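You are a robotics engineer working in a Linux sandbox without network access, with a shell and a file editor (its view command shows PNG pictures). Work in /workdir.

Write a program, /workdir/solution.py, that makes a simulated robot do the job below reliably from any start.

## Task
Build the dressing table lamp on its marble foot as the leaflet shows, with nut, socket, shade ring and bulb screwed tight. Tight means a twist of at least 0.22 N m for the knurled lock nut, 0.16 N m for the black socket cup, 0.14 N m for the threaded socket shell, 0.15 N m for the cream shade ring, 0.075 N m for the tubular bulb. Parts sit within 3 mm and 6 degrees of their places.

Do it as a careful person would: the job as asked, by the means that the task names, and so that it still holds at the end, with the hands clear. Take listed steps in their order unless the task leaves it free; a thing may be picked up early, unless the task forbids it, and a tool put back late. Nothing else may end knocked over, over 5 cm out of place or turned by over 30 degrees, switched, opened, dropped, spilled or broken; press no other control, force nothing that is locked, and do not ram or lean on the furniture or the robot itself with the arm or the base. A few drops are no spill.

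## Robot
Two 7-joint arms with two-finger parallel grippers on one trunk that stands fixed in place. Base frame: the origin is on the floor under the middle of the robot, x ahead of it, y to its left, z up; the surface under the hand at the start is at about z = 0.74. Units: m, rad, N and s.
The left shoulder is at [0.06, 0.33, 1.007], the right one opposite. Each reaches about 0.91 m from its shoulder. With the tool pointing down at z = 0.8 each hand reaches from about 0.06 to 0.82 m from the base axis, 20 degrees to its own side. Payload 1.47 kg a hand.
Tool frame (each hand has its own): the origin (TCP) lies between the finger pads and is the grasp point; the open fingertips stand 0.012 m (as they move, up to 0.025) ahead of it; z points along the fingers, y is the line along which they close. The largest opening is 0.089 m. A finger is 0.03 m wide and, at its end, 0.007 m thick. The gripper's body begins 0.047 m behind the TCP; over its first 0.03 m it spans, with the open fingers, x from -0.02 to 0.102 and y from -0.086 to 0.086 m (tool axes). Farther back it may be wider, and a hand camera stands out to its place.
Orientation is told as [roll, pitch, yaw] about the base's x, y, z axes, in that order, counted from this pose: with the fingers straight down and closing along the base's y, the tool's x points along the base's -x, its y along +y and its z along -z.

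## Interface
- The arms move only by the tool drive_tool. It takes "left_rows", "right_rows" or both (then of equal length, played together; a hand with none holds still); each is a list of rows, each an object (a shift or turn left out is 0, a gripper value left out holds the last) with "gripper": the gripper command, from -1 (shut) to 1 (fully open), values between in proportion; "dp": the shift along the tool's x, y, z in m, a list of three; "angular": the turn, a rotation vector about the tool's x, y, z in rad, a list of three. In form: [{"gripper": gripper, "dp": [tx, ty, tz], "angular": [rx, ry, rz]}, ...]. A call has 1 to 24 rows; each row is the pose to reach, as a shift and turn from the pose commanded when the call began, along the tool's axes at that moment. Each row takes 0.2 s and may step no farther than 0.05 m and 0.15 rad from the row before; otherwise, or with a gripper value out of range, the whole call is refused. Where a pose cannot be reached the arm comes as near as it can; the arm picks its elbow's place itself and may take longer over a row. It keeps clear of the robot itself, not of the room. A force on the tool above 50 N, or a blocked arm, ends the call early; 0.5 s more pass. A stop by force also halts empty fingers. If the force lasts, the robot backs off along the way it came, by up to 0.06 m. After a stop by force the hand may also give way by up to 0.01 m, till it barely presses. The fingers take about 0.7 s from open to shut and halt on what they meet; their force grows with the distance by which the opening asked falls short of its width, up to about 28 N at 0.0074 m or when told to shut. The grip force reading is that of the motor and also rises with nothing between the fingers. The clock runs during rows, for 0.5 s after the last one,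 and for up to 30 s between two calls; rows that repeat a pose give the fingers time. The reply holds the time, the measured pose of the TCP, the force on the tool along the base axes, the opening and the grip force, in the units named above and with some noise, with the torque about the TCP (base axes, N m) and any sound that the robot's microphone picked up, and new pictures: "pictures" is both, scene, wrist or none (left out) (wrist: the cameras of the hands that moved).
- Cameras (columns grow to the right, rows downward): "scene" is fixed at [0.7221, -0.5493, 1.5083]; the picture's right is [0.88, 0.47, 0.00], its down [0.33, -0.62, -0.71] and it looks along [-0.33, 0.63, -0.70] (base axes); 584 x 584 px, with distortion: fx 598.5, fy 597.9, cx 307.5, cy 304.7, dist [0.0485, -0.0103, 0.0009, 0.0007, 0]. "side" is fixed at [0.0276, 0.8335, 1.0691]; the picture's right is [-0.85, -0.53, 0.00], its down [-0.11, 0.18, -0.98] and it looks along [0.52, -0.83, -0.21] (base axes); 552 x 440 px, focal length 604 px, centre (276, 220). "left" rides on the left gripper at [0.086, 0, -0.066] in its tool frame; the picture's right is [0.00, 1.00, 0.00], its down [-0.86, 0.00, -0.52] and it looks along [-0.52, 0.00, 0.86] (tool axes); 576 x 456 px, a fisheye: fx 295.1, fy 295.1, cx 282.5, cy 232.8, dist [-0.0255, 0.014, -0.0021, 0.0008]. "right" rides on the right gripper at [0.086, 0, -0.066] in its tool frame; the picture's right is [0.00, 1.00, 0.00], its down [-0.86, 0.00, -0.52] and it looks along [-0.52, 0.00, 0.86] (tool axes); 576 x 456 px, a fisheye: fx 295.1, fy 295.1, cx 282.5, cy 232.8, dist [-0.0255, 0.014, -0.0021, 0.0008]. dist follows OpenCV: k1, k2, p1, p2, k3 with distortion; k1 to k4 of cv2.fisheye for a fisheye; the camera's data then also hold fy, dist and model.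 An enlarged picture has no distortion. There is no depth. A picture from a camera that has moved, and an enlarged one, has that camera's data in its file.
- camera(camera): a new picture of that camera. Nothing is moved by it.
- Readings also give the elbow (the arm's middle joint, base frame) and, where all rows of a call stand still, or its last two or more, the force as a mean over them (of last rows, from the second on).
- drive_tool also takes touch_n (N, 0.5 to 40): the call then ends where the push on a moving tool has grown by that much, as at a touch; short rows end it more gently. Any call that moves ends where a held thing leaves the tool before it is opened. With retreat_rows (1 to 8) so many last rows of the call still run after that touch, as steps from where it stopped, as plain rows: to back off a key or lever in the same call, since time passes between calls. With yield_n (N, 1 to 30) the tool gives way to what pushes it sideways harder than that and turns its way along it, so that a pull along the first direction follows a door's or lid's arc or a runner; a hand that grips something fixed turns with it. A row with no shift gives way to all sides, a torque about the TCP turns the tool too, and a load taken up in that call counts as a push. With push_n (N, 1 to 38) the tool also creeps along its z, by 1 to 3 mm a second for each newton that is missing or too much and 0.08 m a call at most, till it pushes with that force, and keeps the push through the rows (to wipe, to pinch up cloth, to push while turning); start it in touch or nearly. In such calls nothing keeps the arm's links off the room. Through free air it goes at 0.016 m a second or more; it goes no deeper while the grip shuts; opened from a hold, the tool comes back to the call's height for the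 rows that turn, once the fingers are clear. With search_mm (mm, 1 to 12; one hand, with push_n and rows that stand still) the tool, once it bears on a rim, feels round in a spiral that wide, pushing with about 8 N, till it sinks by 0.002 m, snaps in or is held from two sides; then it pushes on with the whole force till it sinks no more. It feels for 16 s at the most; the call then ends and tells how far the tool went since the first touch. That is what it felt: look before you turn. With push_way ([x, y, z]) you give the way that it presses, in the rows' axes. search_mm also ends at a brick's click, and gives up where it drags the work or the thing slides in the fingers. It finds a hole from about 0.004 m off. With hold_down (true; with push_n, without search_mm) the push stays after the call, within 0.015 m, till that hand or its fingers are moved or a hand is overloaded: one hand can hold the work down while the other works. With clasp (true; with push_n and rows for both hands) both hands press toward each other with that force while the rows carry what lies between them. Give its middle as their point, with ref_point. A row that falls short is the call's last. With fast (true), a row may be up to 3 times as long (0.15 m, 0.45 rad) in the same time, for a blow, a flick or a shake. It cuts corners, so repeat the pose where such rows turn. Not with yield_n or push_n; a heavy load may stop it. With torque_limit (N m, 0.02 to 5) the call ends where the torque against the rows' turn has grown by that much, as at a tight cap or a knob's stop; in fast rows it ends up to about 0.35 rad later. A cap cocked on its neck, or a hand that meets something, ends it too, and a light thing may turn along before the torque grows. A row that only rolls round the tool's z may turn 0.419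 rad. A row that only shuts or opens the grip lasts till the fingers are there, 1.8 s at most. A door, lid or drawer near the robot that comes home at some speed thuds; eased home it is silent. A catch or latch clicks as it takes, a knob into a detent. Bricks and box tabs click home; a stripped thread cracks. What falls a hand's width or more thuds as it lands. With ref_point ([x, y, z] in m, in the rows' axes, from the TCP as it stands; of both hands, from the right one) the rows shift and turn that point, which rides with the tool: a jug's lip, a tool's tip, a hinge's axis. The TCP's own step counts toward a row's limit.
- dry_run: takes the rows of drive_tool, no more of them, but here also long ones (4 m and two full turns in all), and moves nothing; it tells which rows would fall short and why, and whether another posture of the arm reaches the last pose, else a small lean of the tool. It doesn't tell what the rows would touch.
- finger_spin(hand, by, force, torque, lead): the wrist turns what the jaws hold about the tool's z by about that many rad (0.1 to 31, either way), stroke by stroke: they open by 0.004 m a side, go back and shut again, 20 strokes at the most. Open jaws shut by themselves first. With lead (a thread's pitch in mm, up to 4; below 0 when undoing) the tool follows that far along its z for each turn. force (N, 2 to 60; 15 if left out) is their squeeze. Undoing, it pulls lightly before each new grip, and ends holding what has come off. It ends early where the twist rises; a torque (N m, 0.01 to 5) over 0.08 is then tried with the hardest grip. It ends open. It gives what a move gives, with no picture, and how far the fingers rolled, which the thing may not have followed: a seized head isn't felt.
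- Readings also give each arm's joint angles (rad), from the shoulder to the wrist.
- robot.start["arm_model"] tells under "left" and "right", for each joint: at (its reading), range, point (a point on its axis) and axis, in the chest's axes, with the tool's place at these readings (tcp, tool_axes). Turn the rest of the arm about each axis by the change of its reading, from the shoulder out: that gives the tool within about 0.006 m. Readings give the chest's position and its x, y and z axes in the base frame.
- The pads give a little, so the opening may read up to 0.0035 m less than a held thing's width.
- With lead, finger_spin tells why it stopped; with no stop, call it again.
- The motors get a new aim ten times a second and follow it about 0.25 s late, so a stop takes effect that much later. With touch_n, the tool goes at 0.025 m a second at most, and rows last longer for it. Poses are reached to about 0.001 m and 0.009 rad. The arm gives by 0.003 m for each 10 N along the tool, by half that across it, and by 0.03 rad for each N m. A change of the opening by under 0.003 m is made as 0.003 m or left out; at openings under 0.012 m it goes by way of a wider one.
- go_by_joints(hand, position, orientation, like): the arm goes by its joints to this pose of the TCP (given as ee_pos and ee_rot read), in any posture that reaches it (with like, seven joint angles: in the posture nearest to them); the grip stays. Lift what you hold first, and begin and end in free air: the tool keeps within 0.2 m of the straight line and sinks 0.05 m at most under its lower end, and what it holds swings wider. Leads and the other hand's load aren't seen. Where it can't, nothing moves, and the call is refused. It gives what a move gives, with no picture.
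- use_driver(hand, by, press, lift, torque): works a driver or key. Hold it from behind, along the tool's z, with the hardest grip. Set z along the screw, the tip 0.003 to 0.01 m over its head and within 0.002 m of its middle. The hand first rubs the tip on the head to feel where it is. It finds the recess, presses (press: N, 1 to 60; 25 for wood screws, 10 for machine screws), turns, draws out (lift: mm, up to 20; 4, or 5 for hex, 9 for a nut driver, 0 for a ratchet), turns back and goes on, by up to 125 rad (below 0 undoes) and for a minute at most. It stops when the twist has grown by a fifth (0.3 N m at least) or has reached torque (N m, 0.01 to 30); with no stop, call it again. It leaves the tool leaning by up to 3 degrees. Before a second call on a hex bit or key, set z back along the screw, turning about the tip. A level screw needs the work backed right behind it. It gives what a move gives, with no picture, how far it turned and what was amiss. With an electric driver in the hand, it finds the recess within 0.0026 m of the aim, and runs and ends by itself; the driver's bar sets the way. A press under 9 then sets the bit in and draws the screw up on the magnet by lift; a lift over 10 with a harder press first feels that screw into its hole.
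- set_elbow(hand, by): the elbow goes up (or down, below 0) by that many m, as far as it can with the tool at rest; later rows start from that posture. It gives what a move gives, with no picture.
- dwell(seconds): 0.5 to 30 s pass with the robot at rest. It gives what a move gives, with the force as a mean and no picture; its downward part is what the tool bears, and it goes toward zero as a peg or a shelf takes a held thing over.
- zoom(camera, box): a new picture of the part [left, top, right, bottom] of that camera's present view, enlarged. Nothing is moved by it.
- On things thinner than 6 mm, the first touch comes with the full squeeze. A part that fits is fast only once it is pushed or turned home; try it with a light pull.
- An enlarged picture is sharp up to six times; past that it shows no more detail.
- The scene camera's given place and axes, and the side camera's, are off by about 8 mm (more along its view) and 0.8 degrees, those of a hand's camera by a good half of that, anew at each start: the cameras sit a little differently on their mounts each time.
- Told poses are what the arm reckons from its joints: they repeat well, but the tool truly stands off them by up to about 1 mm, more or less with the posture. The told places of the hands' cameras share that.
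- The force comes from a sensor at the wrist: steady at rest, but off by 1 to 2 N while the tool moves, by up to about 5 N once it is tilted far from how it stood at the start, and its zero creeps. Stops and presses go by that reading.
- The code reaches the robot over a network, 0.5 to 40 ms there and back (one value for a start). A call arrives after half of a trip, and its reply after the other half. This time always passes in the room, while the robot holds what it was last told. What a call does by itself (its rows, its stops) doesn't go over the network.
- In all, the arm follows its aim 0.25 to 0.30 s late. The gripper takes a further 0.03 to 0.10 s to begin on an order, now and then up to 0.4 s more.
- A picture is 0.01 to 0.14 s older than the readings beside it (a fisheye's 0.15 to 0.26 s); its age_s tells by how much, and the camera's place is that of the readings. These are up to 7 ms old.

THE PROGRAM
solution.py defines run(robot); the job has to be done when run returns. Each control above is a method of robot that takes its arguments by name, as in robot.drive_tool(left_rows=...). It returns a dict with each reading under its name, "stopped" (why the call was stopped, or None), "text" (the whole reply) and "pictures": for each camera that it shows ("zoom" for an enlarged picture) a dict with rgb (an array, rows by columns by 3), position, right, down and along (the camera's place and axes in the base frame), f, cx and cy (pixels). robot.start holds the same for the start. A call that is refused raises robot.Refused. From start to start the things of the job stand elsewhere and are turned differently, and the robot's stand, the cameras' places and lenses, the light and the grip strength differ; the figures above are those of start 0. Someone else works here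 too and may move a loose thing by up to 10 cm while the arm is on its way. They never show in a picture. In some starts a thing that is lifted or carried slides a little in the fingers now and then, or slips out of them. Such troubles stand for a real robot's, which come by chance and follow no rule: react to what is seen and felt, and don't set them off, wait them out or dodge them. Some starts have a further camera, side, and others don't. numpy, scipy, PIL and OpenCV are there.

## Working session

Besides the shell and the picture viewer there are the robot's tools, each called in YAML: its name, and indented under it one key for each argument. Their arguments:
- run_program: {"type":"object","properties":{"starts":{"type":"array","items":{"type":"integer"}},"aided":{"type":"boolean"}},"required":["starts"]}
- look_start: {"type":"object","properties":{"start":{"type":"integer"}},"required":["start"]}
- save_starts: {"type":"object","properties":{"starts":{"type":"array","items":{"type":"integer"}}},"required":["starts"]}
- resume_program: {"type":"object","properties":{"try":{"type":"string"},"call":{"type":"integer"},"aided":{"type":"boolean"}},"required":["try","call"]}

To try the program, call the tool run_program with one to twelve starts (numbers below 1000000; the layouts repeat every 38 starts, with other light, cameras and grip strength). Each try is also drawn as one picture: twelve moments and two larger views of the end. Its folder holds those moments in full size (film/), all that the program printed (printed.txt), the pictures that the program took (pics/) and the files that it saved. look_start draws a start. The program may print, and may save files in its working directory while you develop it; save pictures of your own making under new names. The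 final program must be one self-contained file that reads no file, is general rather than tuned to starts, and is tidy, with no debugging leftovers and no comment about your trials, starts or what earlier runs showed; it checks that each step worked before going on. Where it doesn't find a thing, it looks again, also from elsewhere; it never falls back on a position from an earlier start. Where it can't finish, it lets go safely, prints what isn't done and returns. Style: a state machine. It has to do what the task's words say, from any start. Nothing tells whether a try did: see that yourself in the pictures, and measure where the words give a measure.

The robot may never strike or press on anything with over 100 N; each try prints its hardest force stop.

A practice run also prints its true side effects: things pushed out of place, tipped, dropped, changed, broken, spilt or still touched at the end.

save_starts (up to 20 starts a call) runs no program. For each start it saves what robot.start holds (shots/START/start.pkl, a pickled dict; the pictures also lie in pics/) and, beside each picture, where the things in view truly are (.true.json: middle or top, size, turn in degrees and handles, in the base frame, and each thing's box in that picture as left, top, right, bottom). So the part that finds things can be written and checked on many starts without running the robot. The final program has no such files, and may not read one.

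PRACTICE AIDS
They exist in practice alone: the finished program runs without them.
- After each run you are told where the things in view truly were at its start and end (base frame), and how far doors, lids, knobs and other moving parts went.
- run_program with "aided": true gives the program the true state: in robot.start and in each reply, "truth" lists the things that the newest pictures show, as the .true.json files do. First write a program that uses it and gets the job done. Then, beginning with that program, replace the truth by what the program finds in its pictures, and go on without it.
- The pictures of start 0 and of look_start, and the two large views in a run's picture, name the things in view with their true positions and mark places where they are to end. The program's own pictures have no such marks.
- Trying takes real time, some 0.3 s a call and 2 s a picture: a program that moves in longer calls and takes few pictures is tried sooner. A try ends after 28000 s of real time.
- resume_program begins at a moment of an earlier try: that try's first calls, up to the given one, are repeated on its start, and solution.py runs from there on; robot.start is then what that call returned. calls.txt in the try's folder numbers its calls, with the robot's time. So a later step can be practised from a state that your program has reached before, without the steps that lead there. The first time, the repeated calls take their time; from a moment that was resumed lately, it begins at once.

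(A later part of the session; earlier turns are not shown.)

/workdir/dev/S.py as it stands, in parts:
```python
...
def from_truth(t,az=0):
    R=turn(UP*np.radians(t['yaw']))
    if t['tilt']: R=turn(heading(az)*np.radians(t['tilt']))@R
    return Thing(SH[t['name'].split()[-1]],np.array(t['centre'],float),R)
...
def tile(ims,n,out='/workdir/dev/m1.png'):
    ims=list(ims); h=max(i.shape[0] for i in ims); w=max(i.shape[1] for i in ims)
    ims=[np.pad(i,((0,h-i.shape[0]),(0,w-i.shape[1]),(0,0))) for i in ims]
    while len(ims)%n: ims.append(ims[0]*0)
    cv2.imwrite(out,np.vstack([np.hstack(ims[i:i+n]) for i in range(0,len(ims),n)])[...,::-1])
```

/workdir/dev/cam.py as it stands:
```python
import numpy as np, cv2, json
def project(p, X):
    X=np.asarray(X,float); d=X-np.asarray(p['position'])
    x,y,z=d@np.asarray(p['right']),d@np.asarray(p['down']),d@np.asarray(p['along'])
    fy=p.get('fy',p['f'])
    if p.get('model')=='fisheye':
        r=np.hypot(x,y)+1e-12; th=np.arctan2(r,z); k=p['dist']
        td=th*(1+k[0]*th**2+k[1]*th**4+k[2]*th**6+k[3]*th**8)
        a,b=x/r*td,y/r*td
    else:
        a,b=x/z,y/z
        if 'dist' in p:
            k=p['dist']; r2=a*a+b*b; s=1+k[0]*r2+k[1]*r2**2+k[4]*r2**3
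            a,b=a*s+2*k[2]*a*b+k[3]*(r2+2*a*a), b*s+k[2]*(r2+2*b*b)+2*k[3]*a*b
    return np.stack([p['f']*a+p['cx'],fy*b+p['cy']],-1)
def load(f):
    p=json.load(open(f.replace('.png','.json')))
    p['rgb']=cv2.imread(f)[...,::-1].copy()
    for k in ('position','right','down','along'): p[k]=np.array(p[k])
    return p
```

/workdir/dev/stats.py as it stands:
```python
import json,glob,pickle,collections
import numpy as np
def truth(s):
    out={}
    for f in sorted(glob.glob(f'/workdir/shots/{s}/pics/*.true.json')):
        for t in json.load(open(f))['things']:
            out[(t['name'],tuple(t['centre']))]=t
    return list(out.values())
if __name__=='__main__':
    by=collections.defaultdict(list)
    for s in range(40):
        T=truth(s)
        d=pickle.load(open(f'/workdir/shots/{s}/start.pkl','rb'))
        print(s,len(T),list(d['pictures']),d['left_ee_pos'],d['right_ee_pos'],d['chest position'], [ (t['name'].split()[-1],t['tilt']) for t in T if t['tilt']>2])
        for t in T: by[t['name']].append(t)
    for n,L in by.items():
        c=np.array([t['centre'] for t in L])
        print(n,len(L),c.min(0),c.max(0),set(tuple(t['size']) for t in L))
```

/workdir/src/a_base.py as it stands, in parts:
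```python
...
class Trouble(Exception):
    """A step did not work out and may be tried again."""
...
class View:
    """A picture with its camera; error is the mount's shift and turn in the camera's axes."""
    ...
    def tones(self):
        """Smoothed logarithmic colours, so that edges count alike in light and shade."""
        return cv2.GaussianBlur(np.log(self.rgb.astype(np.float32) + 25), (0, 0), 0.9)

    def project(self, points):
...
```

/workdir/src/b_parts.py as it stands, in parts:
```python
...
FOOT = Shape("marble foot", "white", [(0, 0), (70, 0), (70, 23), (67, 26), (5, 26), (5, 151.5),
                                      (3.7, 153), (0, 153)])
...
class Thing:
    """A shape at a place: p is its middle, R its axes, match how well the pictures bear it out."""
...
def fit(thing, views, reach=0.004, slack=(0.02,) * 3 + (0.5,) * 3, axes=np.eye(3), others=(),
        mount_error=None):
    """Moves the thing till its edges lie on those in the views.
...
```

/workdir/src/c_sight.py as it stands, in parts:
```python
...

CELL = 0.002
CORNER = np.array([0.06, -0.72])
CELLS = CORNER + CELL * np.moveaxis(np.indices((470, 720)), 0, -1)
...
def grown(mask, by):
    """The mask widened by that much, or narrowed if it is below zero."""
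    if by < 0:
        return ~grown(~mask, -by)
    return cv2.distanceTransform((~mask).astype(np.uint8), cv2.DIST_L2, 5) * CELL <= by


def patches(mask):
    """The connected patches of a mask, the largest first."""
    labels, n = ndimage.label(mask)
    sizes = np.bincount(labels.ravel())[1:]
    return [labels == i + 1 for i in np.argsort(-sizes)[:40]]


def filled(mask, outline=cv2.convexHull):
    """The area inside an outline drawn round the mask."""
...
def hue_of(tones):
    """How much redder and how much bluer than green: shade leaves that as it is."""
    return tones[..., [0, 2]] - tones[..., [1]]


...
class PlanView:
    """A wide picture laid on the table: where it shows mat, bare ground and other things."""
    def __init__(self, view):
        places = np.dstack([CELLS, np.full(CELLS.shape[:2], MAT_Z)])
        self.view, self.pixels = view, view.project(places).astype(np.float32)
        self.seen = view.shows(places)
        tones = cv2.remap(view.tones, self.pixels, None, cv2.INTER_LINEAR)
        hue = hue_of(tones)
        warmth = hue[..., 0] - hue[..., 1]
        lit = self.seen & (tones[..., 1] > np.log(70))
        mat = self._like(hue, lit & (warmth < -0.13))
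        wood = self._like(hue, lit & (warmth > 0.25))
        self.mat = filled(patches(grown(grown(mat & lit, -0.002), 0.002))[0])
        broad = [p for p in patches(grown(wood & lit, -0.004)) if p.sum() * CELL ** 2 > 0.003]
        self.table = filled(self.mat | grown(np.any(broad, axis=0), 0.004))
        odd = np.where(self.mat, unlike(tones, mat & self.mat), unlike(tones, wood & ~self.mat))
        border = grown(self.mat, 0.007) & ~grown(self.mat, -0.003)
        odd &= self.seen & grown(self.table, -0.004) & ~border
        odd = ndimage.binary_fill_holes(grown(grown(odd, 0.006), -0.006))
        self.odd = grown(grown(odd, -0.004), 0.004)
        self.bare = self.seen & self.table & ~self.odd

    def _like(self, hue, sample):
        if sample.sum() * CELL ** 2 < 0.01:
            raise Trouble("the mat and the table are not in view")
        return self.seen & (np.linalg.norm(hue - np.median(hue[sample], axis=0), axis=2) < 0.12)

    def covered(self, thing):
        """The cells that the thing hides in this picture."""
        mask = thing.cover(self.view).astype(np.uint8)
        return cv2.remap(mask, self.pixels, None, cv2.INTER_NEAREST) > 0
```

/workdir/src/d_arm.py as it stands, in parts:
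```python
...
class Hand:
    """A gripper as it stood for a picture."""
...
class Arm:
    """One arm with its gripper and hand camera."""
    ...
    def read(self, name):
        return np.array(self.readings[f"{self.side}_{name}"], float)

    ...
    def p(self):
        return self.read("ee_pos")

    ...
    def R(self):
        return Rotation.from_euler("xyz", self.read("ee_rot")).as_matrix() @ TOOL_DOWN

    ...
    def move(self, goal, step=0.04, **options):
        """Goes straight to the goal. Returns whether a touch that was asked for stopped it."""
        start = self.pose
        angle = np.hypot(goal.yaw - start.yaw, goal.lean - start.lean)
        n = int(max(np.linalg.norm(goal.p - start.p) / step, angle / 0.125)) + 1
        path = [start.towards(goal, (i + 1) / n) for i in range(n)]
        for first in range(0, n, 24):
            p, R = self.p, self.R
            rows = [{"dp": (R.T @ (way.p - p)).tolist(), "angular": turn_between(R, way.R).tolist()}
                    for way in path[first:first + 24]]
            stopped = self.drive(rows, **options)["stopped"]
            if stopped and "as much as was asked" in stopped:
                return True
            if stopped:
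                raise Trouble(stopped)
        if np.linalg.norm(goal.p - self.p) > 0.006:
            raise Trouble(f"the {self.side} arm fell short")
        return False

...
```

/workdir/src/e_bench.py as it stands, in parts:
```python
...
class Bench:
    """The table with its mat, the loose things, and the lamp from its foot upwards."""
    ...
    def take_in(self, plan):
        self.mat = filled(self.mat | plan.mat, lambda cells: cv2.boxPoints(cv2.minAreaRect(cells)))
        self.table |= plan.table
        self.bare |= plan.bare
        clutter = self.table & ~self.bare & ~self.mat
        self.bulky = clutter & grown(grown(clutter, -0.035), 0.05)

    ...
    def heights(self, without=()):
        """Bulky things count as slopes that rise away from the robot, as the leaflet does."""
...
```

run_program:
  starts: [0,1,6,14,18,22,24,33]

```text
start 0: the program crashed; ended at 13 s after 7 calls; force stops 0; side effects: none; picture: runs/014_start0/film.png
truly, at the start (base frame, m): brass plinth middle [0.343, 0.305, 0.755], turned -90.0 degrees; teal ceramic ball middle [0.489, 0.205, 0.767], turned 116.0 degrees; brass spacer middle [0.342, 0.243, 0.754], turned 88.0 degrees; walnut drum middle [0.582, 0.282, 0.758], turned 157.0 degrees; brass spacer middle [0.287, 0.239, 0.751], turned -28.0 degrees; pink ceramic bead middle [0.305, 0.161, 0.76], turned 177.0 degrees; porcelain core middle [0.255, -0.038, 0.751], turned -87.0 degrees; brass gallery dish middle [0.347, -0.254, 0.752], turned -149.0 degrees; amber glass chimney middle [0.59, -0.048, 0.791], turned -172.0 degrees; brass crown middle [0.59, 0.072, 0.763], turned 180.0 degrees; knurled lock nut middle [0.436, 0.299, 0.754], turned -92.0 degrees; black socket cup middle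 [0.612, 0.133, 0.752], turned -84.0 degrees; threaded socket shell middle [0.425, -0.122, 0.767], turned -90.0 degrees; cream shade ring middle [0.354, -0.154, 0.758], turned 175.0 degrees; tubular bulb middle [0.57, -0.133, 0.783], turned -132.0 degrees; lamp leaflet middle [0.779, 0.145, 0.873], turned -92.0 degrees
truly, at the end (base frame, m): brass plinth middle [0.343, 0.305, 0.755], turned -90.0 degrees; teal ceramic ball middle [0.489, 0.205, 0.767], turned 116.0 degrees; brass spacer middle [0.342, 0.243, 0.754], turned 88.0 degrees; walnut drum middle [0.582, 0.282, 0.758], turned 157.0 degrees; brass spacer middle [0.287, 0.239, 0.751], turned -28.0 degrees; pink ceramic bead middle [0.305, 0.161, 0.76], turned 177.0 degrees; porcelain core middle [0.255, -0.038, 0.751], turned -87.0 degrees; brass gallery dish middle [0.347, -0.254, 0.752], turned -149.0 degrees; amber glass chimney middle [0.59, -0.048, 0.791], turned -172.0 degrees; brass crown middle [0.59, 0.072, 0.763], turned 180.0 degrees; knurled lock nut middle [0.436, 0.299, 0.754], turned -92.0 degrees; black socket cup middle [0.612, 0.133, 0.752], turned -84.0 degrees; threaded socket shell middle [0.425, -0.122, 0.767], turned -90.0 degrees; cream shade ring middle [0.354, -0.154, 0.758], turned 175.0 degrees; tubular bulb middle [0.57, -0.133, 0.783], turned -132.0 degrees; marble lamp foot middle [0.443, 0.065, 0.825], turned -90.0 degrees
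Traceback (most recent call last):
  File "solution.py", line 935, in run
    seed=np.r_[CELLS[patches(grown(P.odd&P.mat,-0.05))[0]].mean(0),MAT_Z]
                     ~~~~~~~~~~~~~~~~~~~~~~~~~~~~~~~~~^^^
IndexError: list index out of range

start 1: the program ran to its end; ended at 124 s after 124 calls; force stops 0; side effects: none; picture: runs/014_start1/film.png
truly, at the start (base frame, m): brass plinth middle [0.424, 0.084, 0.755], turned -4.0 degrees; teal ceramic ball middle [0.623, 0.015, 0.767], turned -90.0 degrees; brass spacer middle [0.531, -0.023, 0.754], turned 112.0 degrees; walnut drum middle [0.65, 0.082, 0.758], turned -172.0 degrees; brass spacer middle [0.704, 0.048, 0.749], turned 3.0 degrees; pink ceramic bead middle [0.557, 0.048, 0.76], turned 151.0 degrees; porcelain core middle [0.683, -0.192, 0.769], turned 12.0 degrees; brass gallery dish middle [0.46, -0.447, 0.753], turned 162.0 degrees; amber glass chimney middle [0.744, -0.27, 0.763], turned 76.0 degrees; brass crown middle [0.677, -0.061, 0.763], turned -135.0 degrees; knurled lock nut middle [0.425, 0.013, 0.754], turned -173.0 degrees; black socket cup middle [0.338, -0.262, 0.752], turned -31.0 degrees; threaded socket shell middle [0.553, -0.353, 0.767], turned -30.0 degrees; cream shade ring middle [0.695, -0.435, 0.756], turned 12.0 degrees; tubular bulb middle [0.479, -0.38, 0.783], turned -145.0 degrees; marble lamp foot middle [0.543, -0.135, 0.825], turned -90.0 degrees
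truly, at the end (base frame, m): brass plinth middle [0.424, 0.084, 0.755], turned -4.0 degrees; teal ceramic ball middle [0.623, 0.015, 0.767], turned -90.0 degrees; brass spacer middle [0.531, -0.023, 0.754], turned 112.0 degrees; walnut drum middle [0.65, 0.082, 0.758], turned -172.0 degrees; brass spacer middle [0.704, 0.048, 0.749], turned 3.0 degrees; pink ceramic bead middle [0.557, 0.048, 0.76], turned 151.0 degrees; porcelain core middle [0.683, -0.192, 0.769], turned 12.0 degrees; brass gallery dish middle [0.46, -0.447, 0.753], turned 162.0 degrees; amber glass chimney middle [0.744, -0.27, 0.763], turned 76.0 degrees; brass crown middle [0.677, -0.061, 0.763], turned -135.0 degrees; knurled lock nut middle [0.425, 0.013, 0.754], turned -173.0 degrees; black socket cup middle [0.338, -0.262, 0.752], turned -31.0 degrees; threaded socket shell middle [0.553, -0.353, 0.767], turned -30.0 degrees; cream shade ring middle [0.695, -0.435, 0.756], turned 12.0 degrees; tubular bulb middle [0.479, -0.38, 0.783], turned -145.0 degrees

start 6: the program ran to its end; ended at 118 s after 121 calls; force stops 0; side effects: none; picture: runs/014_start6/film.png
truly, at the start (base frame, m): brass plinth middle [0.255, 0.047, 0.755], turned 138.0 degrees; teal ceramic ball middle [0.531, 0.052, 0.767], turned 153.0 degrees; brass spacer middle [0.318, 0.039, 0.754], turned 77.0 degrees; walnut drum middle [0.282, 0.128, 0.758], turned 174.0 degrees; brass spacer middle [0.391, 0.133, 0.754], turned -49.0 degrees; pink ceramic bead middle [0.443, 0.092, 0.76], turned -14.0 degrees; porcelain core middle [0.27, -0.184, 0.769], turned 75.0 degrees; brass gallery dish middle [0.311, -0.347, 0.754], turned 88.0 degrees; amber glass chimney middle [0.542, -0.171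, 0.791], turned -177.0 degrees; brass crown middle [0.508, -0.055, 0.763], turned -90.0 degrees; knurled lock nut middle [0.254, -0.046, 0.754], turned -47.0 degrees; black socket cup middle [0.189, -0.109, 0.752], turned 29.0 degrees; threaded socket shell middle [0.518, -0.435, 0.754], turned 171.0 degrees; cream shade ring middle [0.503, -0.244, 0.758], turned 107.0 degrees; tubular bulb middle [0.426, -0.337, 0.783], turned -149.0 degrees; marble lamp foot middle [0.393, -0.085, 0.825], turned -90.0 degrees
truly, at the end (base frame, m): brass plinth middle [0.255, 0.047, 0.755], turned 138.0 degrees; teal ceramic ball middle [0.531, 0.052, 0.767], turned 153.0 degrees; brass spacer middle [0.318, 0.039, 0.754], turned 77.0 degrees; walnut drum middle [0.282, 0.128, 0.758], turned 174.0 degrees; brass spacer middle [0.391, 0.133, 0.754], turned -49.0 degrees; pink ceramic bead middle [0.443, 0.092, 0.76], turned -14.0 degrees; porcelain core middle [0.27, -0.184, 0.769], turned 75.0 degrees; brass gallery dish middle [0.311, -0.347, 0.754], turned 88.0 degrees; amber glass chimney middle [0.542, -0.171, 0.791], turned -177.0 degrees; brass crown middle [0.508, -0.055, 0.763], turned -90.0 degrees; knurled lock nut middle [0.254, -0.046, 0.754], turned -47.0 degrees; black socket cup middle [0.189, -0.109, 0.752], turned 29.0 degrees; threaded socket shell middle [0.518, -0.435, 0.754], turned 171.0 degrees; cream shade ring middle [0.503, -0.244, 0.758], turned 107.0 degrees; tubular bulb middle [0.426, -0.337, 0.783], turned -149.0 degrees; yellow t-shirt middle [0.55, -0.628, 0.775], its own corners (two of the hem, then the upper outer ends) [[0.524, -0.586, 0.741], [0.561, -0.625, 0.741], [0.523, -0.741, 0.741], [0.514, -0.658, 0.741]], the middle of its top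 edge [0.529, -0.66, 0.798], 16% lying open

start 14: the program crashed; ended at 12 s after 7 calls; force stops 0; side effects: none; picture: runs/014_start14/film.png
truly, at the start (base frame, m): brass plinth middle [0.246, 0.061, 0.755], turned 1.0 degrees; teal ceramic ball middle [0.252, 0.13, 0.767], turned 168.0 degrees; brass spacer middle [0.443, 0.12, 0.754], turned -67.0 degrees; walnut drum middle [0.507, 0.129, 0.758], turned -9.0 degrees; brass spacer middle [0.503, 0.005, 0.754], turned 22.0 degrees; pink ceramic bead middle [0.351, 0.104, 0.76], turned -46.0 degrees; porcelain core middle [0.211, -0.095, 0.75], turned -84.0 degrees; brass gallery dish middle [0.571, -0.321, 0.745], turned -166.0 degrees; amber glass chimney middle [0.532, -0.143, 0.791], turned 89.0 degrees; brass crown middle [0.508, -0.055, 0.763], turned -90.0 degrees; knurled lock nut middle [0.413, 0.069, 0.754], turned -2.0 degrees; black socket cup middle [0.19, -0.148, 0.752], turned 113.0 degrees; threaded socket shell middle [0.263, -0.356, 0.767], turned 130.0 degrees; cream shade ring middle [0.41, -0.263, 0.758], turned 143.0 degrees; tubular bulb middle [0.271, -0.414, 0.774], turned -80.0 degrees; marble lamp foot middle [0.393, -0.085, 0.825], turned -90.0 degrees
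truly, at the end (base frame, m): brass plinth middle [0.246, 0.061, 0.755], turned 1.0 degrees; teal ceramic ball middle [0.252, 0.13, 0.767], turned 168.0 degrees; brass spacer middle [0.443, 0.12, 0.754], turned -67.0 degrees; walnut drum middle [0.507, 0.129, 0.758], turned -9.0 degrees; brass spacer middle [0.503, 0.005, 0.754], turned 22.0 degrees; pink ceramic bead middle [0.351, 0.104, 0.76], turned -46.0 degrees; porcelain core middle [0.211, -0.095, 0.75], turned -84.0 degrees; brass gallery dish middle [0.571, -0.321, 0.745], turned -166.0 degrees; amber glass chimney middle [0.532, -0.143, 0.791], turned 89.0 degrees; brass crown middle [0.508, -0.055, 0.763], turned -90.0 degrees; knurled lock nut middle [0.413, 0.069, 0.754], turned -2.0 degrees; black socket cup middle [0.19, -0.148, 0.752], turned 113.0 degrees; threaded socket shell middle [0.263, -0.356, 0.767], turned 130.0 degrees; cream shade ring middle [0.41, -0.263, 0.758], turned 143.0 degrees; tubular bulb middle [0.271, -0.414, 0.774], turned -80.0 degrees; marble lamp foot middle [0.393, -0.085, 0.825], turned -90.0 degrees
Traceback (most recent call last):
  File "solution.py", line 934, in run
    v=R.picture(); D['first']=cv(v); P=PlanView(v); B=Bench([A.chain.shoulder for A in arms]); B.take_in(P)
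                                       ~~~~~~~~^^^
  File "solution.py", line 488, in __init__
    mat = self._like(hue, lit & (warmth < -0.13))
  File "solution.py", line 502, in _like
    raise Trouble("the mat and the table are not in view")
<run_path>.Trouble: the mat and the table are not in view

start 18: the program ran to its end; ended at 107 s after 113 calls; force stops 0; side effects: none; picture: runs/014_start18/film.png
truly, at the start (base frame, m): brass plinth middle [0.453, 0.158, 0.755], turned 38.0 degrees; teal ceramic ball middle [0.528, -0.051, 0.767], turned 174.0 degrees; brass spacer middle [0.484, 0.036, 0.754], turned 89.0 degrees; walnut drum middle [0.549, 0.118, 0.756], turned 147.0 degrees; brass spacer middle [0.263, 0.169, 0.754], turned 55.0 degrees; pink ceramic bead middle [0.255, -0.014, 0.76], turned 60.0 degrees; porcelain core middle [0.59, -0.155, 0.751], turned 77.0 degrees; brass gallery dish middle [0.288, -0.356, 0.754], turned -59.0 degrees; amber glass chimney middle [0.44, -0.219, 0.791], turned 67.0 degrees; brass crown middle [0.352, 0.152, 0.763], turned -27.0 degrees; knurled lock nut middle [0.542, 0.043, 0.754], turned 122.0 degrees; black socket cup middle [0.352, -0.195, 0.761], turned 5.0 degrees; threaded socket shell middle [0.278, -0.259, 0.767], turned 162.0 degrees; cream shade ring middle [0.509, -0.295, 0.758], turned -170.0 degrees; tubular bulb middle [0.513, -0.411, 0.774], turned -52.0 degrees; marble lamp foot middle [0.393, -0.085, 0.825], turned -90.0 degrees
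truly, at the end (base frame, m): brass plinth middle [0.453, 0.158, 0.755], turned 38.0 degrees; teal ceramic ball middle [0.528, -0.051, 0.767], turned 174.0 degrees; brass spacer middle [0.484, 0.036, 0.754], turned 89.0 degrees; walnut drum middle [0.549, 0.118, 0.756], turned 147.0 degrees; brass spacer middle [0.263, 0.169, 0.754], turned 55.0 degrees; pink ceramic bead middle [0.255, -0.014, 0.76], turned 60.0 degrees; porcelain core middle [0.59, -0.155, 0.751], turned 77.0 degrees; brass gallery dish middle [0.288, -0.356, 0.754], turned -59.0 degrees; amber glass chimney middle [0.44, -0.219, 0.791], turned 67.0 degrees; brass crown middle [0.352, 0.152, 0.763], turned -27.0 degrees; knurled lock nut middle [0.542, 0.043, 0.754], turned 122.0 degrees; black socket cup middle [0.352, -0.195, 0.761], turned 5.0 degrees; threaded socket shell middle [0.278, -0.259, 0.767], turned 162.0 degrees; cream shade ring middle [0.509, -0.295, 0.758], turned -170.0 degrees; tubular bulb middle [0.513, -0.411, 0.774], turned -52.0 degrees; yellow t-shirt middle [0.55, -0.628, 0.775], its own corners (two of the hem, then the upper outer ends) [[0.524, -0.586, 0.741], [0.561, -0.625, 0.741], [0.523, -0.741, 0.741], [0.514, -0.658, 0.741]], the middle of its top edge [0.529, -0.66, 0.798], 16% lying open

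start 22: the program crashed; ended at 11 s after 7 calls; force stops 0; side effects: none; picture: runs/014_start22/film.png
truly, at the start (base frame, m): brass plinth middle [0.526, 0.267, 0.755], turned -6.0 degrees; teal ceramic ball middle [0.453, 0.167, 0.767], turned 76.0 degrees; brass spacer middle [0.528, 0.172, 0.754], turned 86.0 degrees; walnut drum middle [0.608, 0.229, 0.754], turned -65.0 degrees; brass spacer middle [0.289, 0.161, 0.752], turned 99.0 degrees; pink ceramic bead middle [0.586, 0.135, 0.76], turned 173.0 degrees; porcelain core middle [0.555, -0.01, 0.769], turned 155.0 degrees; brass gallery dish middle [0.342, -0.144, 0.754], turned 97.0 degrees; amber glass chimney middle [0.648, -0.1, 0.763], turned 92.0 degrees; brass crown middle [0.558, 0.045, 0.763], turned -90.0 degrees; knurled lock nut middle [0.289, 0.244, 0.752], turned 164.0 degrees; black socket cup middle [0.657, -0.017, 0.752], turned 90.0 degrees; threaded socket shell middle [0.478, -0.186, 0.767], turned -96.0 degrees; cream shade ring middle [0.585, -0.289, 0.757], turned -161.0 degrees; tubular bulb middle [0.497, -0.313, 0.774], turned 12.0 degrees; marble lamp foot middle [0.443, 0.015, 0.825], turned -90.0 degrees
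truly, at the end (base frame, m): brass plinth middle [0.526, 0.267, 0.755], turned -6.0 degrees; teal ceramic ball middle [0.453, 0.167, 0.767], turned 76.0 degrees; brass spacer middle [0.528, 0.172, 0.754], turned 86.0 degrees; walnut drum middle [0.608, 0.229, 0.754], turned -65.0 degrees; brass spacer middle [0.289, 0.161, 0.752], turned 99.0 degrees; pink ceramic bead middle [0.586, 0.135, 0.76], turned 173.0 degrees; porcelain core middle [0.555, -0.01, 0.769], turned 155.0 degrees; brass gallery dish middle [0.342, -0.144, 0.754], turned 97.0 degrees; amber glass chimney middle [0.648, -0.1, 0.763], turned 92.0 degrees; brass crown middle [0.558, 0.045, 0.763], turned -90.0 degrees; knurled lock nut middle [0.289, 0.244, 0.752], turned 164.0 degrees; black socket cup middle [0.657, -0.017, 0.752], turned 90.0 degrees; threaded socket shell middle [0.478, -0.186, 0.767], turned -96.0 degrees; cream shade ring middle [0.585, -0.289, 0.757], turned -161.0 degrees; tubular bulb middle [0.497, -0.313, 0.774], turned 12.0 degrees; marble lamp foot middle [0.443, 0.015, 0.825], turned -90.0 degrees
Traceback (most recent call last):
  File "solution.py", line 935, in run
    seed=np.r_[CELLS[patches(grown(P.odd&P.mat,-0.05))[0]].mean(0),MAT_Z]
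                     ~~~~~~~~~~~~~~~~~~~~~~~~~~~~~~~~~^^^
IndexError: list index out of range

start 24: the program ran to its end; ended at 123 s after 119 calls; force stops 0; side effects: none; picture: runs/014_start24/film.png
truly, at the start (base frame, m): brass plinth middle [0.421, 0.073, 0.755], turned 17.0 degrees; teal ceramic ball middle [0.625, -0.027, 0.767], turned 74.0 degrees; brass spacer middle [0.475, 0.108, 0.754], turned -77.0 degrees; walnut drum middle [0.593, 0.117, 0.758], turned -36.0 degrees; brass spacer middle [0.593, 0.048, 0.754], turned 150.0 degrees; pink ceramic bead middle [0.528, 0.074, 0.76], turned -90.0 degrees; porcelain core middle [0.3, -0.224, 0.751], turned 80.0 degrees; brass gallery dish middle [0.432, -0.372, 0.754], turned -3.0 degrees; amber glass chimney middle [0.716, -0.135, 0.764], turned 78.0 degrees; brass crown middle [0.608, -0.105, 0.763], turned -90.0 degrees; knurled lock nut middle [0.352, -0.074, 0.754], turned 104.0 degrees; black socket cup middle [0.533, -0.265, 0.761], turned -64.0 degrees; threaded socket shell middle [0.585, -0.348, 0.767], turned 61.0 degrees; cream shade ring middle [0.655, -0.296, 0.755], turned 100.0 degrees; tubular bulb middle [0.631, -0.414, 0.783], turned 124.0 degrees; marble lamp foot middle [0.493, -0.135, 0.825], turned -90.0 degrees
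truly, at the end (base frame, m): brass plinth middle [0.421, 0.073, 0.755], turned 17.0 degrees; teal ceramic ball middle [0.625, -0.027, 0.767], turned 74.0 degrees; brass spacer middle [0.475, 0.108, 0.754], turned -77.0 degrees; walnut drum middle [0.593, 0.117, 0.758], turned -36.0 degrees; brass spacer middle [0.593, 0.048, 0.754], turned 150.0 degrees; pink ceramic bead middle [0.528, 0.074, 0.76], turned -90.0 degrees; porcelain core middle [0.3, -0.224, 0.751], turned 80.0 degrees; brass gallery dish middle [0.432, -0.372, 0.754], turned -3.0 degrees; amber glass chimney middle [0.716, -0.135, 0.764], turned 78.0 degrees; brass crown middle [0.608, -0.105, 0.763], turned -90.0 degrees; knurled lock nut middle [0.352, -0.074, 0.754], turned 104.0 degrees; black socket cup middle [0.533, -0.265, 0.761], turned -64.0 degrees; threaded socket shell middle [0.585, -0.348, 0.767], turned 61.0 degrees; cream shade ring middle [0.655, -0.296, 0.755], turned 100.0 degrees; tubular bulb middle [0.631, -0.414, 0.783], turned 124.0 degrees

start 33: the program crashed; ended at 13 s after 7 calls; force stops 0; side effects: none; picture: runs/014_start33/film.png
truly, at the start (base frame, m): brass plinth middle [0.398, 0.275, 0.755], turned 7.0 degrees; teal ceramic ball middle [0.615, 0.188, 0.767], turned 101.0 degrees; brass spacer middle [0.457, 0.303, 0.754], turned -173.0 degrees; walnut drum middle [0.585, 0.266, 0.758], turned 53.0 degrees; brass spacer middle [0.7, 0.136, 0.75], turned 132.0 degrees; pink ceramic bead middle [0.408, 0.188, 0.76], turned -82.0 degrees; porcelain core middle [0.374, 0.065, 0.76], turned 131.0 degrees; brass gallery dish middle [0.43, -0.228, 0.754], turned 175.0 degrees; amber glass chimney middle [0.746, -0.06, 0.764],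 turned -96.0 degrees; brass crown middle [0.704, 0.251, 0.76], turned 147.0 degrees; knurled lock nut middle [0.484, 0.21, 0.754], turned -33.0 degrees; black socket cup middle [0.604, -0.047, 0.761], turned 28.0 degrees; threaded socket shell middle [0.656, -0.132, 0.767], turned 2.0 degrees; cream shade ring middle [0.446, -0.092, 0.758], turned 26.0 degrees; tubular bulb middle [0.599, -0.115, 0.783], turned -148.0 degrees; marble lamp foot middle [0.543, 0.065, 0.825], turned -90.0 degrees
truly, at the end (base frame, m): brass plinth middle [0.398, 0.275, 0.755], turned 7.0 degrees; teal ceramic ball middle [0.615, 0.188, 0.767], turned 101.0 degrees; brass spacer middle [0.457, 0.303, 0.754], turned -173.0 degrees; walnut drum middle [0.585, 0.266, 0.758], turned 53.0 degrees; brass spacer middle [0.7, 0.136, 0.75], turned 132.0 degrees; pink ceramic bead middle [0.408, 0.188, 0.76], turned -82.0 degrees; porcelain core middle [0.374, 0.065, 0.76], turned 131.0 degrees; brass gallery dish middle [0.43, -0.228, 0.754], turned 175.0 degrees; amber glass chimney middle [0.746, -0.06, 0.764], turned -96.0 degrees; brass crown middle [0.704, 0.251, 0.76], turned 147.0 degrees; knurled lock nut middle [0.484, 0.21, 0.754], turned -33.0 degrees; black socket cup middle [0.604, -0.047, 0.761], turned 28.0 degrees; threaded socket shell middle [0.656, -0.132, 0.767], turned 2.0 degrees; cream shade ring middle [0.446, -0.092, 0.758], turned 26.0 degrees; tubular bulb middle [0.599, -0.115, 0.783], turned -148.0 degrees; marble lamp foot middle [0.543, 0.065, 0.825], turned -90.0 degrees
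Traceback (most recent call last):
  File "solution.py", line 935, in run
    seed=np.r_[CELLS[patches(grown(P.odd&P.mat,-0.05))[0]].mean(0),MAT_Z]
                     ~~~~~~~~~~~~~~~~~~~~~~~~~~~~~~~~~^^^
IndexError: list index out of range
```

```bash
cd /workdir
cat > dev/t10.py <<'EOF'
from S import *
ims=[]
for s in (0,14,22,33,1,6):
    f=sorted(glob.glob(f'/workdir/runs/014_start{s}/pics/00[1-9]_right.png'))[0]
    v=View(load(f),np.zeros(6)); ims.append(v.rgb)
    T=[t for t in truth(s) if 'marble' in t['name']]; F=np.array(T[0]['centre'] if T else [0.443,0.065,0]); F[2]=0.749
    def at(o):
        u=v.project(F+o).astype(int); p=v.tones[u[1]-3:u[1]+4,u[0]-3:u[0]+4].reshape(-1,3); m=np.median(p,0); return np.r_[hue_of(m),np.exp(m[1])-25].round(2)
    print(s,'foot',at([0,0.04,0.026]),'mat',at([0,-0.09,0]),at([0,0.29,0]),'wood',at([0,0.4,0]),at([0,-0.42,0]))
tile(ims,3)
EOF
cd dev && python3 t10.py; grep '^#' ../runs/014_start{1,6,18,24}/log.txt | cut -c17-330; sed -n 8,24p ../runs/014_start1/log.txt | cut -c1-200
```

```text
0 foot [  0.    -0.   254.72] mat [ -0.08   0.05 136.51] [ -0.1    0.06 148.04] wood [  0.16  -0.23 175.26] [  0.16  -0.23 166.83]
14 foot [ -0.    -0.01 254.73] mat [ -0.02   0.01 119.67] [ -0.03   0.01 148.37] wood [  0.23  -0.27 174.4 ] [  0.24  -0.28 168.25]
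22 foot [ -0.01  -0.02 233.21] mat [ -0.1    0.02 128.37] [ -0.11   0.03 133.24] wood [  0.14  -0.26 155.79] [  0.14  -0.25 149.43]
33 foot [  0.    -0.03 254.55] mat [ -0.07   0.03 136.09] [ -0.08   0.04 144.2 ] wood [  0.18  -0.25 166.76] [  0.17  -0.26 173.48]
1 foot [  0.    -0.   254.47] mat [ -0.11   0.06 156.03] [ -0.12   0.06 159.49] wood [  0.12  -0.22 190.  ] [  0.14  -0.23 179.7 ]
6 foot [ -0.04   0.02 242.23] mat [ -0.15   0.06 114.14] [ -0.16   0.07 140.62] wood [  0.08  -0.21 165.39] [  0.1   -0.22 155.16]
t1/log.txt:# foot [ 0.5401 -0.1283  0.8353] 0.5952
t1/log.txt:# seen [[0.5397, -0.1354, 0.8368, np.float64(0.82)], [0.5458, -0.1432, 0.8326, np.float64(0.74)], [0.5458, -0.14, 0.835, np.float64(0.72)], [0.5499, -0.133, 0.8349, np.float64(0.63)], [0.5478, -0.1332, 0.8364, np.float64(0.89)], [0.5412, -0.1292, 0.8351, np.float64(0.67)]]
t1/log.txt:# cal [ 0.5438 -0.1341 -0.0042 -0.0017  0.0105] [ 0.5435 -0.1348  0.8255] 0.5764 [-0.0022 -0.0011  0.0103  0.0017 -0.0076 -0.0008]
t1/log.txt:# no look amber glass chimney
t1/log.txt:# no look amber glass chimney
t1/log.txt:# TROUBLE no free way for the right arm
t1/log.txt:# seen [[0.5465, -0.1329, 0.8245, np.float64(0.78)], [0.5465, -0.1377, 0.8246, np.float64(0.91)], [0.5443, -0.1394, 0.8245, np.float64(0.8)], [0.5378, -0.1373, 0.8249, np.float64(0.76)], [0.5381, -0.1324, 0.8239, np.float64(0.76)], [0.5395, -0.1307, 0.8246, np.float64(0.79)]]
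t1/log.txt:# cal [ 5.421e-01 -1.349e-01 -4.400e-03  2.400e-03  2.000e-04] [ 0.5421 -0.1349  0.8255] 0.7821 [-0.0047  0.0022  0.0002 -0.0008  0.0009  0.0022]
t6/log.txt:# foot [ 0.3909 -0.0808  0.8238] 0.6711
t6/log.txt:# seen [[0.3909, -0.0852, 0.8235, np.float64(0.75)], [0.3929, -0.087, 0.8235, np.float64(0.71)], [0.395, -0.0873, 0.8245, np.float64(0.65)], [0.3961, -0.083, 0.8243, np.float64(0.62)], [0.3952, -0.0812, 0.8252, np.float64(0.88)], [0.3919, -0.0815, 0.824, np.float64(0.62)]]
t6/log.txt:# cal [ 3.934e-01 -8.420e-02 -2.600e-03  2.200e-03 -3.000e-04] [ 0.3933 -0.0844  0.8255] 0.7294 [-0.0004  0.0012 -0.0004 -0.0041 -0.0078 -0.0008]
t6/log.txt:# seen [[0.3895, -0.0871, 0.819, np.float64(0.73)], [0.3926, -0.0823, 0.8202, np.float64(0.89)], [0.391, -0.0821, 0.8202, np.float64(0.72)], [0.3972, -0.085, 0.8214, np.float64(0.65)], [0.3977, -0.0842, 0.8214, np.float64(0.67)], [0.3941, -0.0902, 0.8202, np.float64(0.67)]]
t6/log.txt:# cal [ 0.3929 -0.0861  0.0037  0.0013 -0.0054] [ 0.3928 -0.0861  0.8255] 0.6633 [ 0.0021  0.0002 -0.0056 -0.0037  0.0056  0.0016]
t18/log.txt:# foot [ 0.3949 -0.0785  0.8222] 0.6718
t18/log.txt:# seen [[0.3894, -0.0799, 0.8186, np.float64(0.73)], [0.3871, -0.0866, 0.8234, np.float64(0.71)], [0.3904, -0.089, 0.8225, np.float64(0.62)], [0.3992, -0.0879, 0.8234, np.float64(0.55)], [0.3974, -0.0826, 0.8206, np.float64(0.89)], [0.396, -0.079, 0.8221, np.float64(0.65)]]
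t18/log.txt:# cal [ 3.934e-01 -8.380e-02 -5.200e-03 -2.000e-04 -4.700e-03] [ 0.3937 -0.0841  0.8255] 0.5274 [-0.0036 -0.0004 -0.0042  0.0015 -0.0069 -0.0011]
t18/log.txt:# seen [[0.3901, -0.0863, 0.8313, np.float64(0.69)], [0.3912, -0.0813, 0.8297, np.float64(0.84)], [0.3948, -0.0811, 0.83, np.float64(0.66)], [0.3989, -0.087, 0.8305, np.float64(0.61)], [0.3968, -0.0906, 0.8298, np.float64(0.6)], [0.3933, -0.0911, 0.8304, np.float64(0.64)]]
t18/log.txt:# cal [ 0.3942 -0.0862  0.0048 -0.0024  0.0043] [ 0.394  -0.086   0.8255] 0.6282 [ 0.0025 -0.0037  0.0039 -0.0061  0.0088  0.0026]
t24/log.txt:# foot [ 0.4979 -0.1348  0.8283] 0.6448
t24/log.txt:# seen [[0.4964, -0.1312, 0.8294, np.float64(0.67)], [0.4925, -0.1343, 0.8283, np.float64(0.74)], [0.4906, -0.134, 0.8272, np.float64(0.75)], [0.4922, -0.1382, 0.8275, np.float64(0.69)], [0.494, -0.1395, 0.8258, np.float64(0.89)], [0.4964, -0.1375, 0.8278, np.float64(0.73)]]
t24/log.txt:# cal [ 4.940e-01 -1.354e-01  4.000e-04 -4.200e-03  1.000e-04] [ 0.4937 -0.1357  0.8255] 0.665 [ 0.0015 -0.0025  0.0002  0.0043 -0.006   0.0075]
t24/log.txt:# seen [[0.4985, -0.1325, 0.8343, np.float64(0.66)], [0.4927, -0.1403, 0.8349, np.float64(0.85)], [0.4951, -0.1394, 0.8347, np.float64(0.67)], [0.4877, -0.1361, 0.8344, np.float64(0.7)], [0.486, -0.1345, 0.8334, np.float64(0.72)], [0.4916, -0.1287, 0.8351, np.float64(0.7)]]
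t24/log.txt:# cal [ 0.4933 -0.1341 -0.0053 -0.0033  0.0089] [ 0.4932 -0.134   0.8255] 0.6997 [-0.0033 -0.0039  0.0088 -0.0015 -0.0081  0.0023]
8 t 0.4+1.3 zoom r   
# foot [ 0.5401 -0.1283  0.8353] 0.5952
9 t18.5 0.5+4.5 go_by_joints r  [0.547,-0.1311,1.1005] [0.002,0.002,1.229] [-0.2,-0.1,0.1] 0.0888 [0.398,0.183,-0.012,1.433,0.002,1.527,2.299]  
10 t19.8 0.0+1.4 drive_tool r  [0.5479,-0.1306,0.9761] [0.0,0.0,1.231] [-0.3,-0.1,0.6] 0.0888 [0.398,0.185,-0.01,1.787,0.002,1.168,2.299]  
11 t 0.0+1.0 zoom r   
12 t22.5 0.4+1.9 go_by_joints r  [0.5919,-0.1781,0.9606] [-0.002,-0.449,2.33] [-0.1,0.1,0.1] 0.0888 [0.091,0.503,0.044,1.389,0.339,1.525,0.881]  
13 t23.3 0.0+0.5 drive_tool r  [0.5919,-0.1783,0.9604] [0.0,-0.449,2.327] [-0.3,0.2,0.1] 0.0888 [0.091,0.503,0.044,1.389,0.339,1.524,0.883]  
14 t 0.0+1.1 zoom r   
15 t24.8 0.4+1.3 go_by_joints r  [0.5467,-0.1316,0.9752] [0.005,0.002,2.78] [-0.4,-0.4,0.0] 0.0888 [0.302,0.183,0.096,1.792,-0.024,1.169,0.766]  
16 t25.6 0.0+0.9 drive_tool r  [0.547,-0.1298,0.9754] [0.0,-0.006,2.78] [-0.3,0.0,0.0] 0.0888 [0.3,0.187,0.096,1.785,-0.016,1.173,0.763]  
17 t 0.0+1.0 zoom r   
18 t28.4 0.4+2.2 go_by_joints r  [0.5472,-0.1307,0.9757] [0.002,-0.002,-2.002] [-0.1,-0.3,-0.2] 0.0888 [0.37,0.183,0.019,1.791,-0.005,1.168,-0.749]  
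19 t29.1 0.0+0.6 drive_tool r  [0.5471,-0.1305,0.9756] [0.002,-0.002,-2.002] [0.0,-0.3,0.1] 0.0888 [0.37,0.183,0.019,1.791,-0.005,1.168,-0.747]  
20 t 0.0+1.2 zoom r   
21 t31.3 0.4+1.8 go_by_joints r  [0.5482,-0.1962,0.9606] [0.003,0.448,-1.553] [-0.2,-0.2,0.0] 0.0888 [0.112,0.098,-0.023,1.998,0.518,1.068,-1.758]  
22 t32.1 0.0+0.9 drive_tool r  [0.5482,-0.1957,0.9609] [0.0,0.456,-1.553] [-0.1,-0.3,-0.2] 0.0888 [0.11,0.099,-0.023,1.995,0.525,1.075,-1.761]  
23 t 0.0+1.0 zoom r   
```

View /workdir/dev/m1.png

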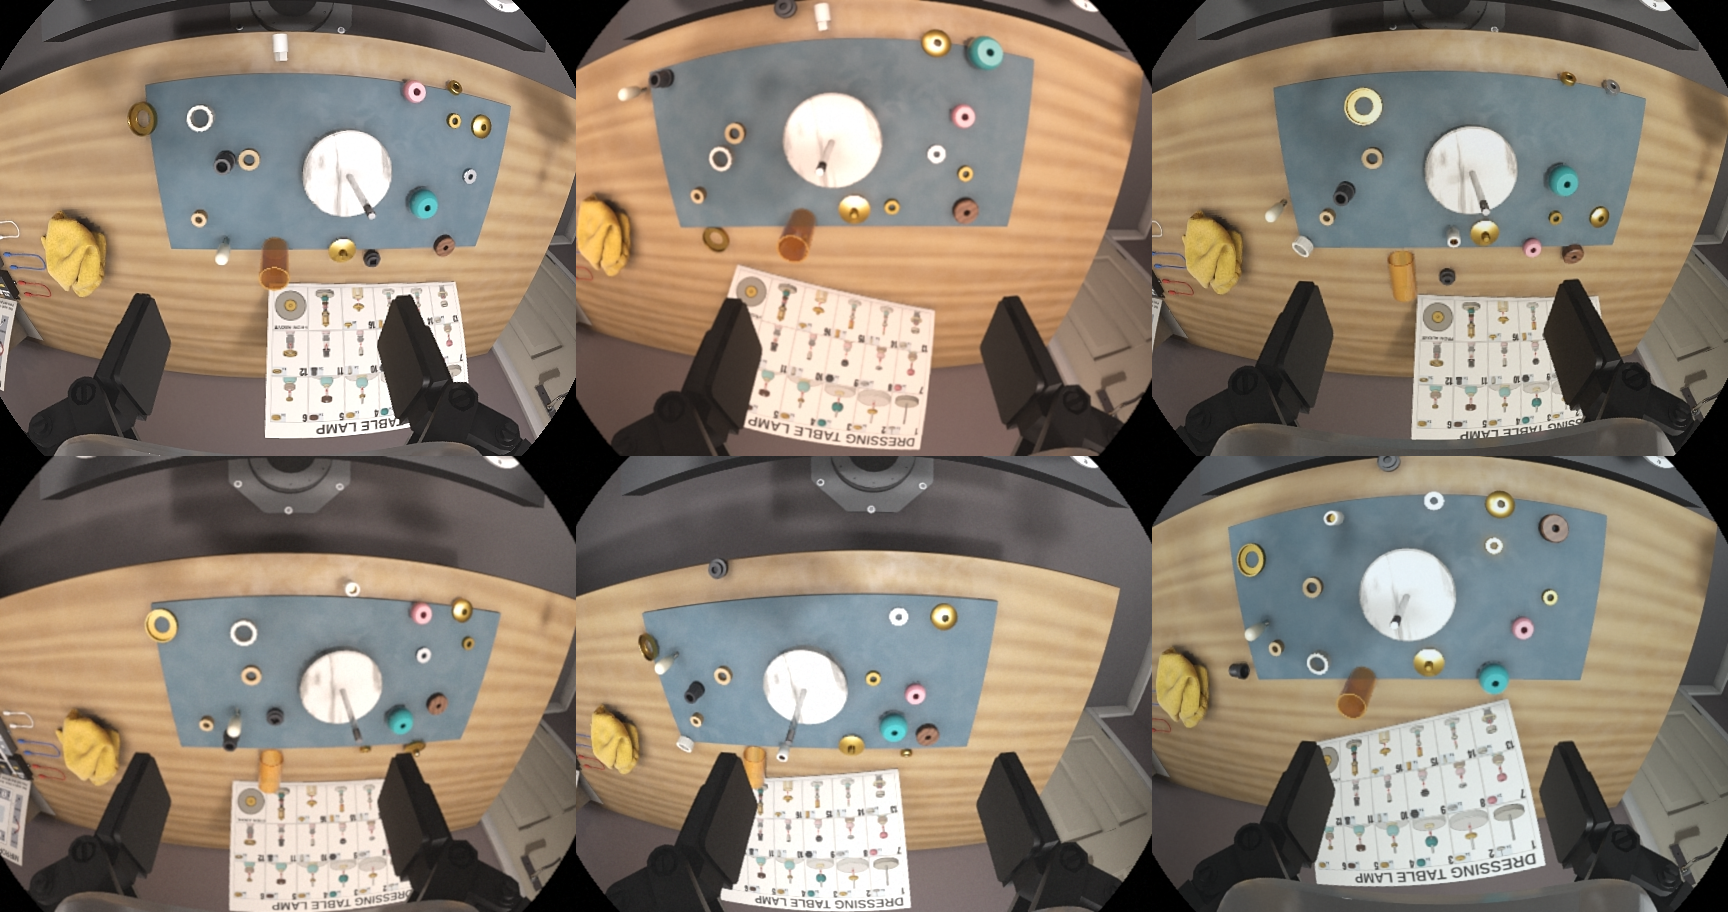

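```bash
cd /workdir && python3 - <<'EOF'
s=open('src/c_sight.py').read()
a=s.index('        hue = hue_of(tones)\n        warmth'); b=s.index('        odd = np.where(self.mat')
s=s[:a]+'''        hue, light = hue_of(tones), tones[..., 1]
        warmth = hue[..., 0] - hue[..., 1]
        wood = self._like(hue, light, self.seen & (warmth > np.percentile(warmth[self.seen], 85) - 0.12))
        self.cast = np.median(hue[wood], axis=0) - WOOD_HUE
        mat = self._like(hue, light, np.linalg.norm(hue - self.cast - MAT_HUE, axis=2) < 0.06)
        self.mat = filled(patches(grown(grown(mat, -0.002), 0.002))[0])
        broad = [p for p in patches(grown(wood, -0.004)) if p.sum() * CELL ** 2 > 0.003]
        self.table = filled(self.mat | grown(np.any(broad, axis=0), 0.004))
'''+s[b:]
a=s.index('    def _like'); b=s.index('    def covered')
s=s[:a]+'''    def _like(self, hue, light, sample):
        """The cells that look like most of the sample, in light or half shade."""
        sample = sample & self.seen & (light > np.log(90))
        if sample.sum() * CELL ** 2 < 0.01:
            raise Trouble("the mat and the table are not in view")
        return (self.seen & (np.linalg.norm(hue - np.median(hue[sample], axis=0), axis=2) < 0.11)
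                & (np.abs(light - np.median(light[sample]) + 0.1) < 0.45))

'''+s[b:]
s=s.replace('''CELL = 0.002
''','''WOOD_HUE, MAT_HUE = np.array([0.11, -0.22]), np.array([-0.135, 0.06])
CELL = 0.002
''')
open('src/c_sight.py','w').write(s)
s=open('src/d_arm.py').read()
s=s.replace('''        for first in range(0, n, 24):''','''        if "touch_n" not in options:
            path += [goal] * 2
        for first in range(0, len(path), 24):''')
open('src/d_arm.py','w').write(s)
EOF
cat >> dev/S.py <<'EOF'
def V(p,e=np.zeros(6)):
    if 'hand' in p: return View(p,e,Hand(*p['hand']))
    v=View(p,e); mR=np.array([[0,1,0],[-0.8545,0,-0.5195],[-0.5195,0,0.8545]]).T; R=v.told_R@mR.T
    v.blockers=[Hand(v.told_p-R@[0.086,0,-0.066],R,0.089)]; return v
def show_plan(P):
    o=cv2.remap(P.view.rgb,P.pixels,None,cv2.INTER_LINEAR); o[P.odd]=o[P.odd]//2+np.uint8((127,0,0)); o[~P.table]//=3; o[~P.seen,1]=90
    o[P.mat&~grown(P.mat,-0.002)]=(255,255,0); return o[30:420,40:680]
EOF
cat > dev/t8.py <<'EOF'
from S import *
ims=[]
for s in (0,14,22,33):
    f=sorted(glob.glob(f'/workdir/runs/014_start{s}/pics/00[1-9]_right.png'))[0]
    P=PlanView(V(load(f))); print(P.cast); ims.append(show_plan(P))
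for s in (1,24):
    D=pickle.load(open(f'/workdir/runs/014_start{s}/data.pkl','rb')); B=Bench([np.array([0.06,0.33,1.007])])
    for side in('right','left'):
        P=PlanView(V(D['wide_'+side],D['err_'+side])); print(P.cast); B.take_in(P)
        if s==1 or side=='left': ims.append(show_plan(P))
    B.things=[from_truth(t) for t in truth(s) if 'leaf' not in t['name']]
    h=np.maximum(B.heights(),B.ground); ims.append(cv2.applyColorMap((255*np.sqrt(np.clip((h-0.74)/0.3,0,1))).astype(np.uint8),cv2.COLORMAP_JET)[30:420,40:680,::-1])
tile([cv2.resize(i,None,fx=0.8,fy=0.8,interpolation=cv2.INTER_AREA) for i in ims],3)
for s in (1,18,24,6):
  D=pickle.load(open(f'/workdir/runs/014_start{s}/data.pkl','rb'))
  for side in('right','left'):
    F=Thing(FOOT,D['foot_'+side]); print(s,side,[tuple(((fit(F,[V(p,D['err_'+side])],0.004,slack=(0.02,)*3+(1e-5,)*3).p-F.p)*1000).round(1).tolist()) for p in D['cal_'+side]])
EOF
cd dev && python3 t8.py
```

```text
[ 0.0678 -0.0183]
[ 0.1391 -0.0648]
[ 0.0519 -0.0421]
[ 0.0841 -0.0387]
[ 0.0506 -0.011 ]
[ 0.0614 -0.0287]
[ 0.0583 -0.0201]
[ 0.0517 -0.0359]
1 right [(1.7, 1.8, 1.7), (-0.2, 0.1, 0.1), (0.0, 0.1, -0.0), (0.9, 0.1, -0.2), (-0.1, 2.2, 0.5), (-0.5, 0.1, 0.1)]
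1 left [(-0.1, -0.1, 0.1), (0.3, 0.2, -0.9), (0.0, -0.1, 0.1), (-0.0, 0.0, 0.5), (-0.1, -0.1, 0.3), (-0.1, -0.0, 0.2)]
18 right [(1.1, 0.8, -3.6), (-0.5, 0.0, -0.5), (0.1, 0.3, 0.1), (0.2, 0.1, 1.1), (-2.1, 1.1, -0.8), (-1.6, 0.2, -0.2)]
18 left [(1.1, -1.7, 1.3), (0.2, 0.2, -0.2), (-0.4, 0.1, 0.0), (-0.1, -0.2, 0.2), (-0.1, -0.2, 0.2), (0.2, -0.1, 0.3)]
24 right [(1.4, 1.7, 1.8), (-0.2, -0.2, -0.4), (-0.3, 0.4, -0.2), (0.0, 0.2, 0.1), (0.2, -0.0, -0.0), (-0.0, -0.1, 0.3)]
24 left [(-0.2, 0.3, -0.6), (-0.1, -0.1, 0.2), (0.6, -0.0, -0.4), (-0.2, -0.5, -0.5), (0.3, 0.3, 0.2), (0.1, 0.0, 0.1)]
6 right [(0.2, 0.9, -0.7), (-0.0, -0.1, 0.1), (0.1, -0.0, 0.2), (-0.0, -0.1, 0.1), (-0.0, 0.2, 0.1), (-0.0, -0.1, -0.0)]
6 left [(0.6, -0.0, -1.2), (0.1, -0.0, 0.2), (-0.6, 0.2, 0.0), (0.3, -0.3, 1.1), (-0.2, 0.4, -0.1), (-0.2, -0.3, -0.1)]
```

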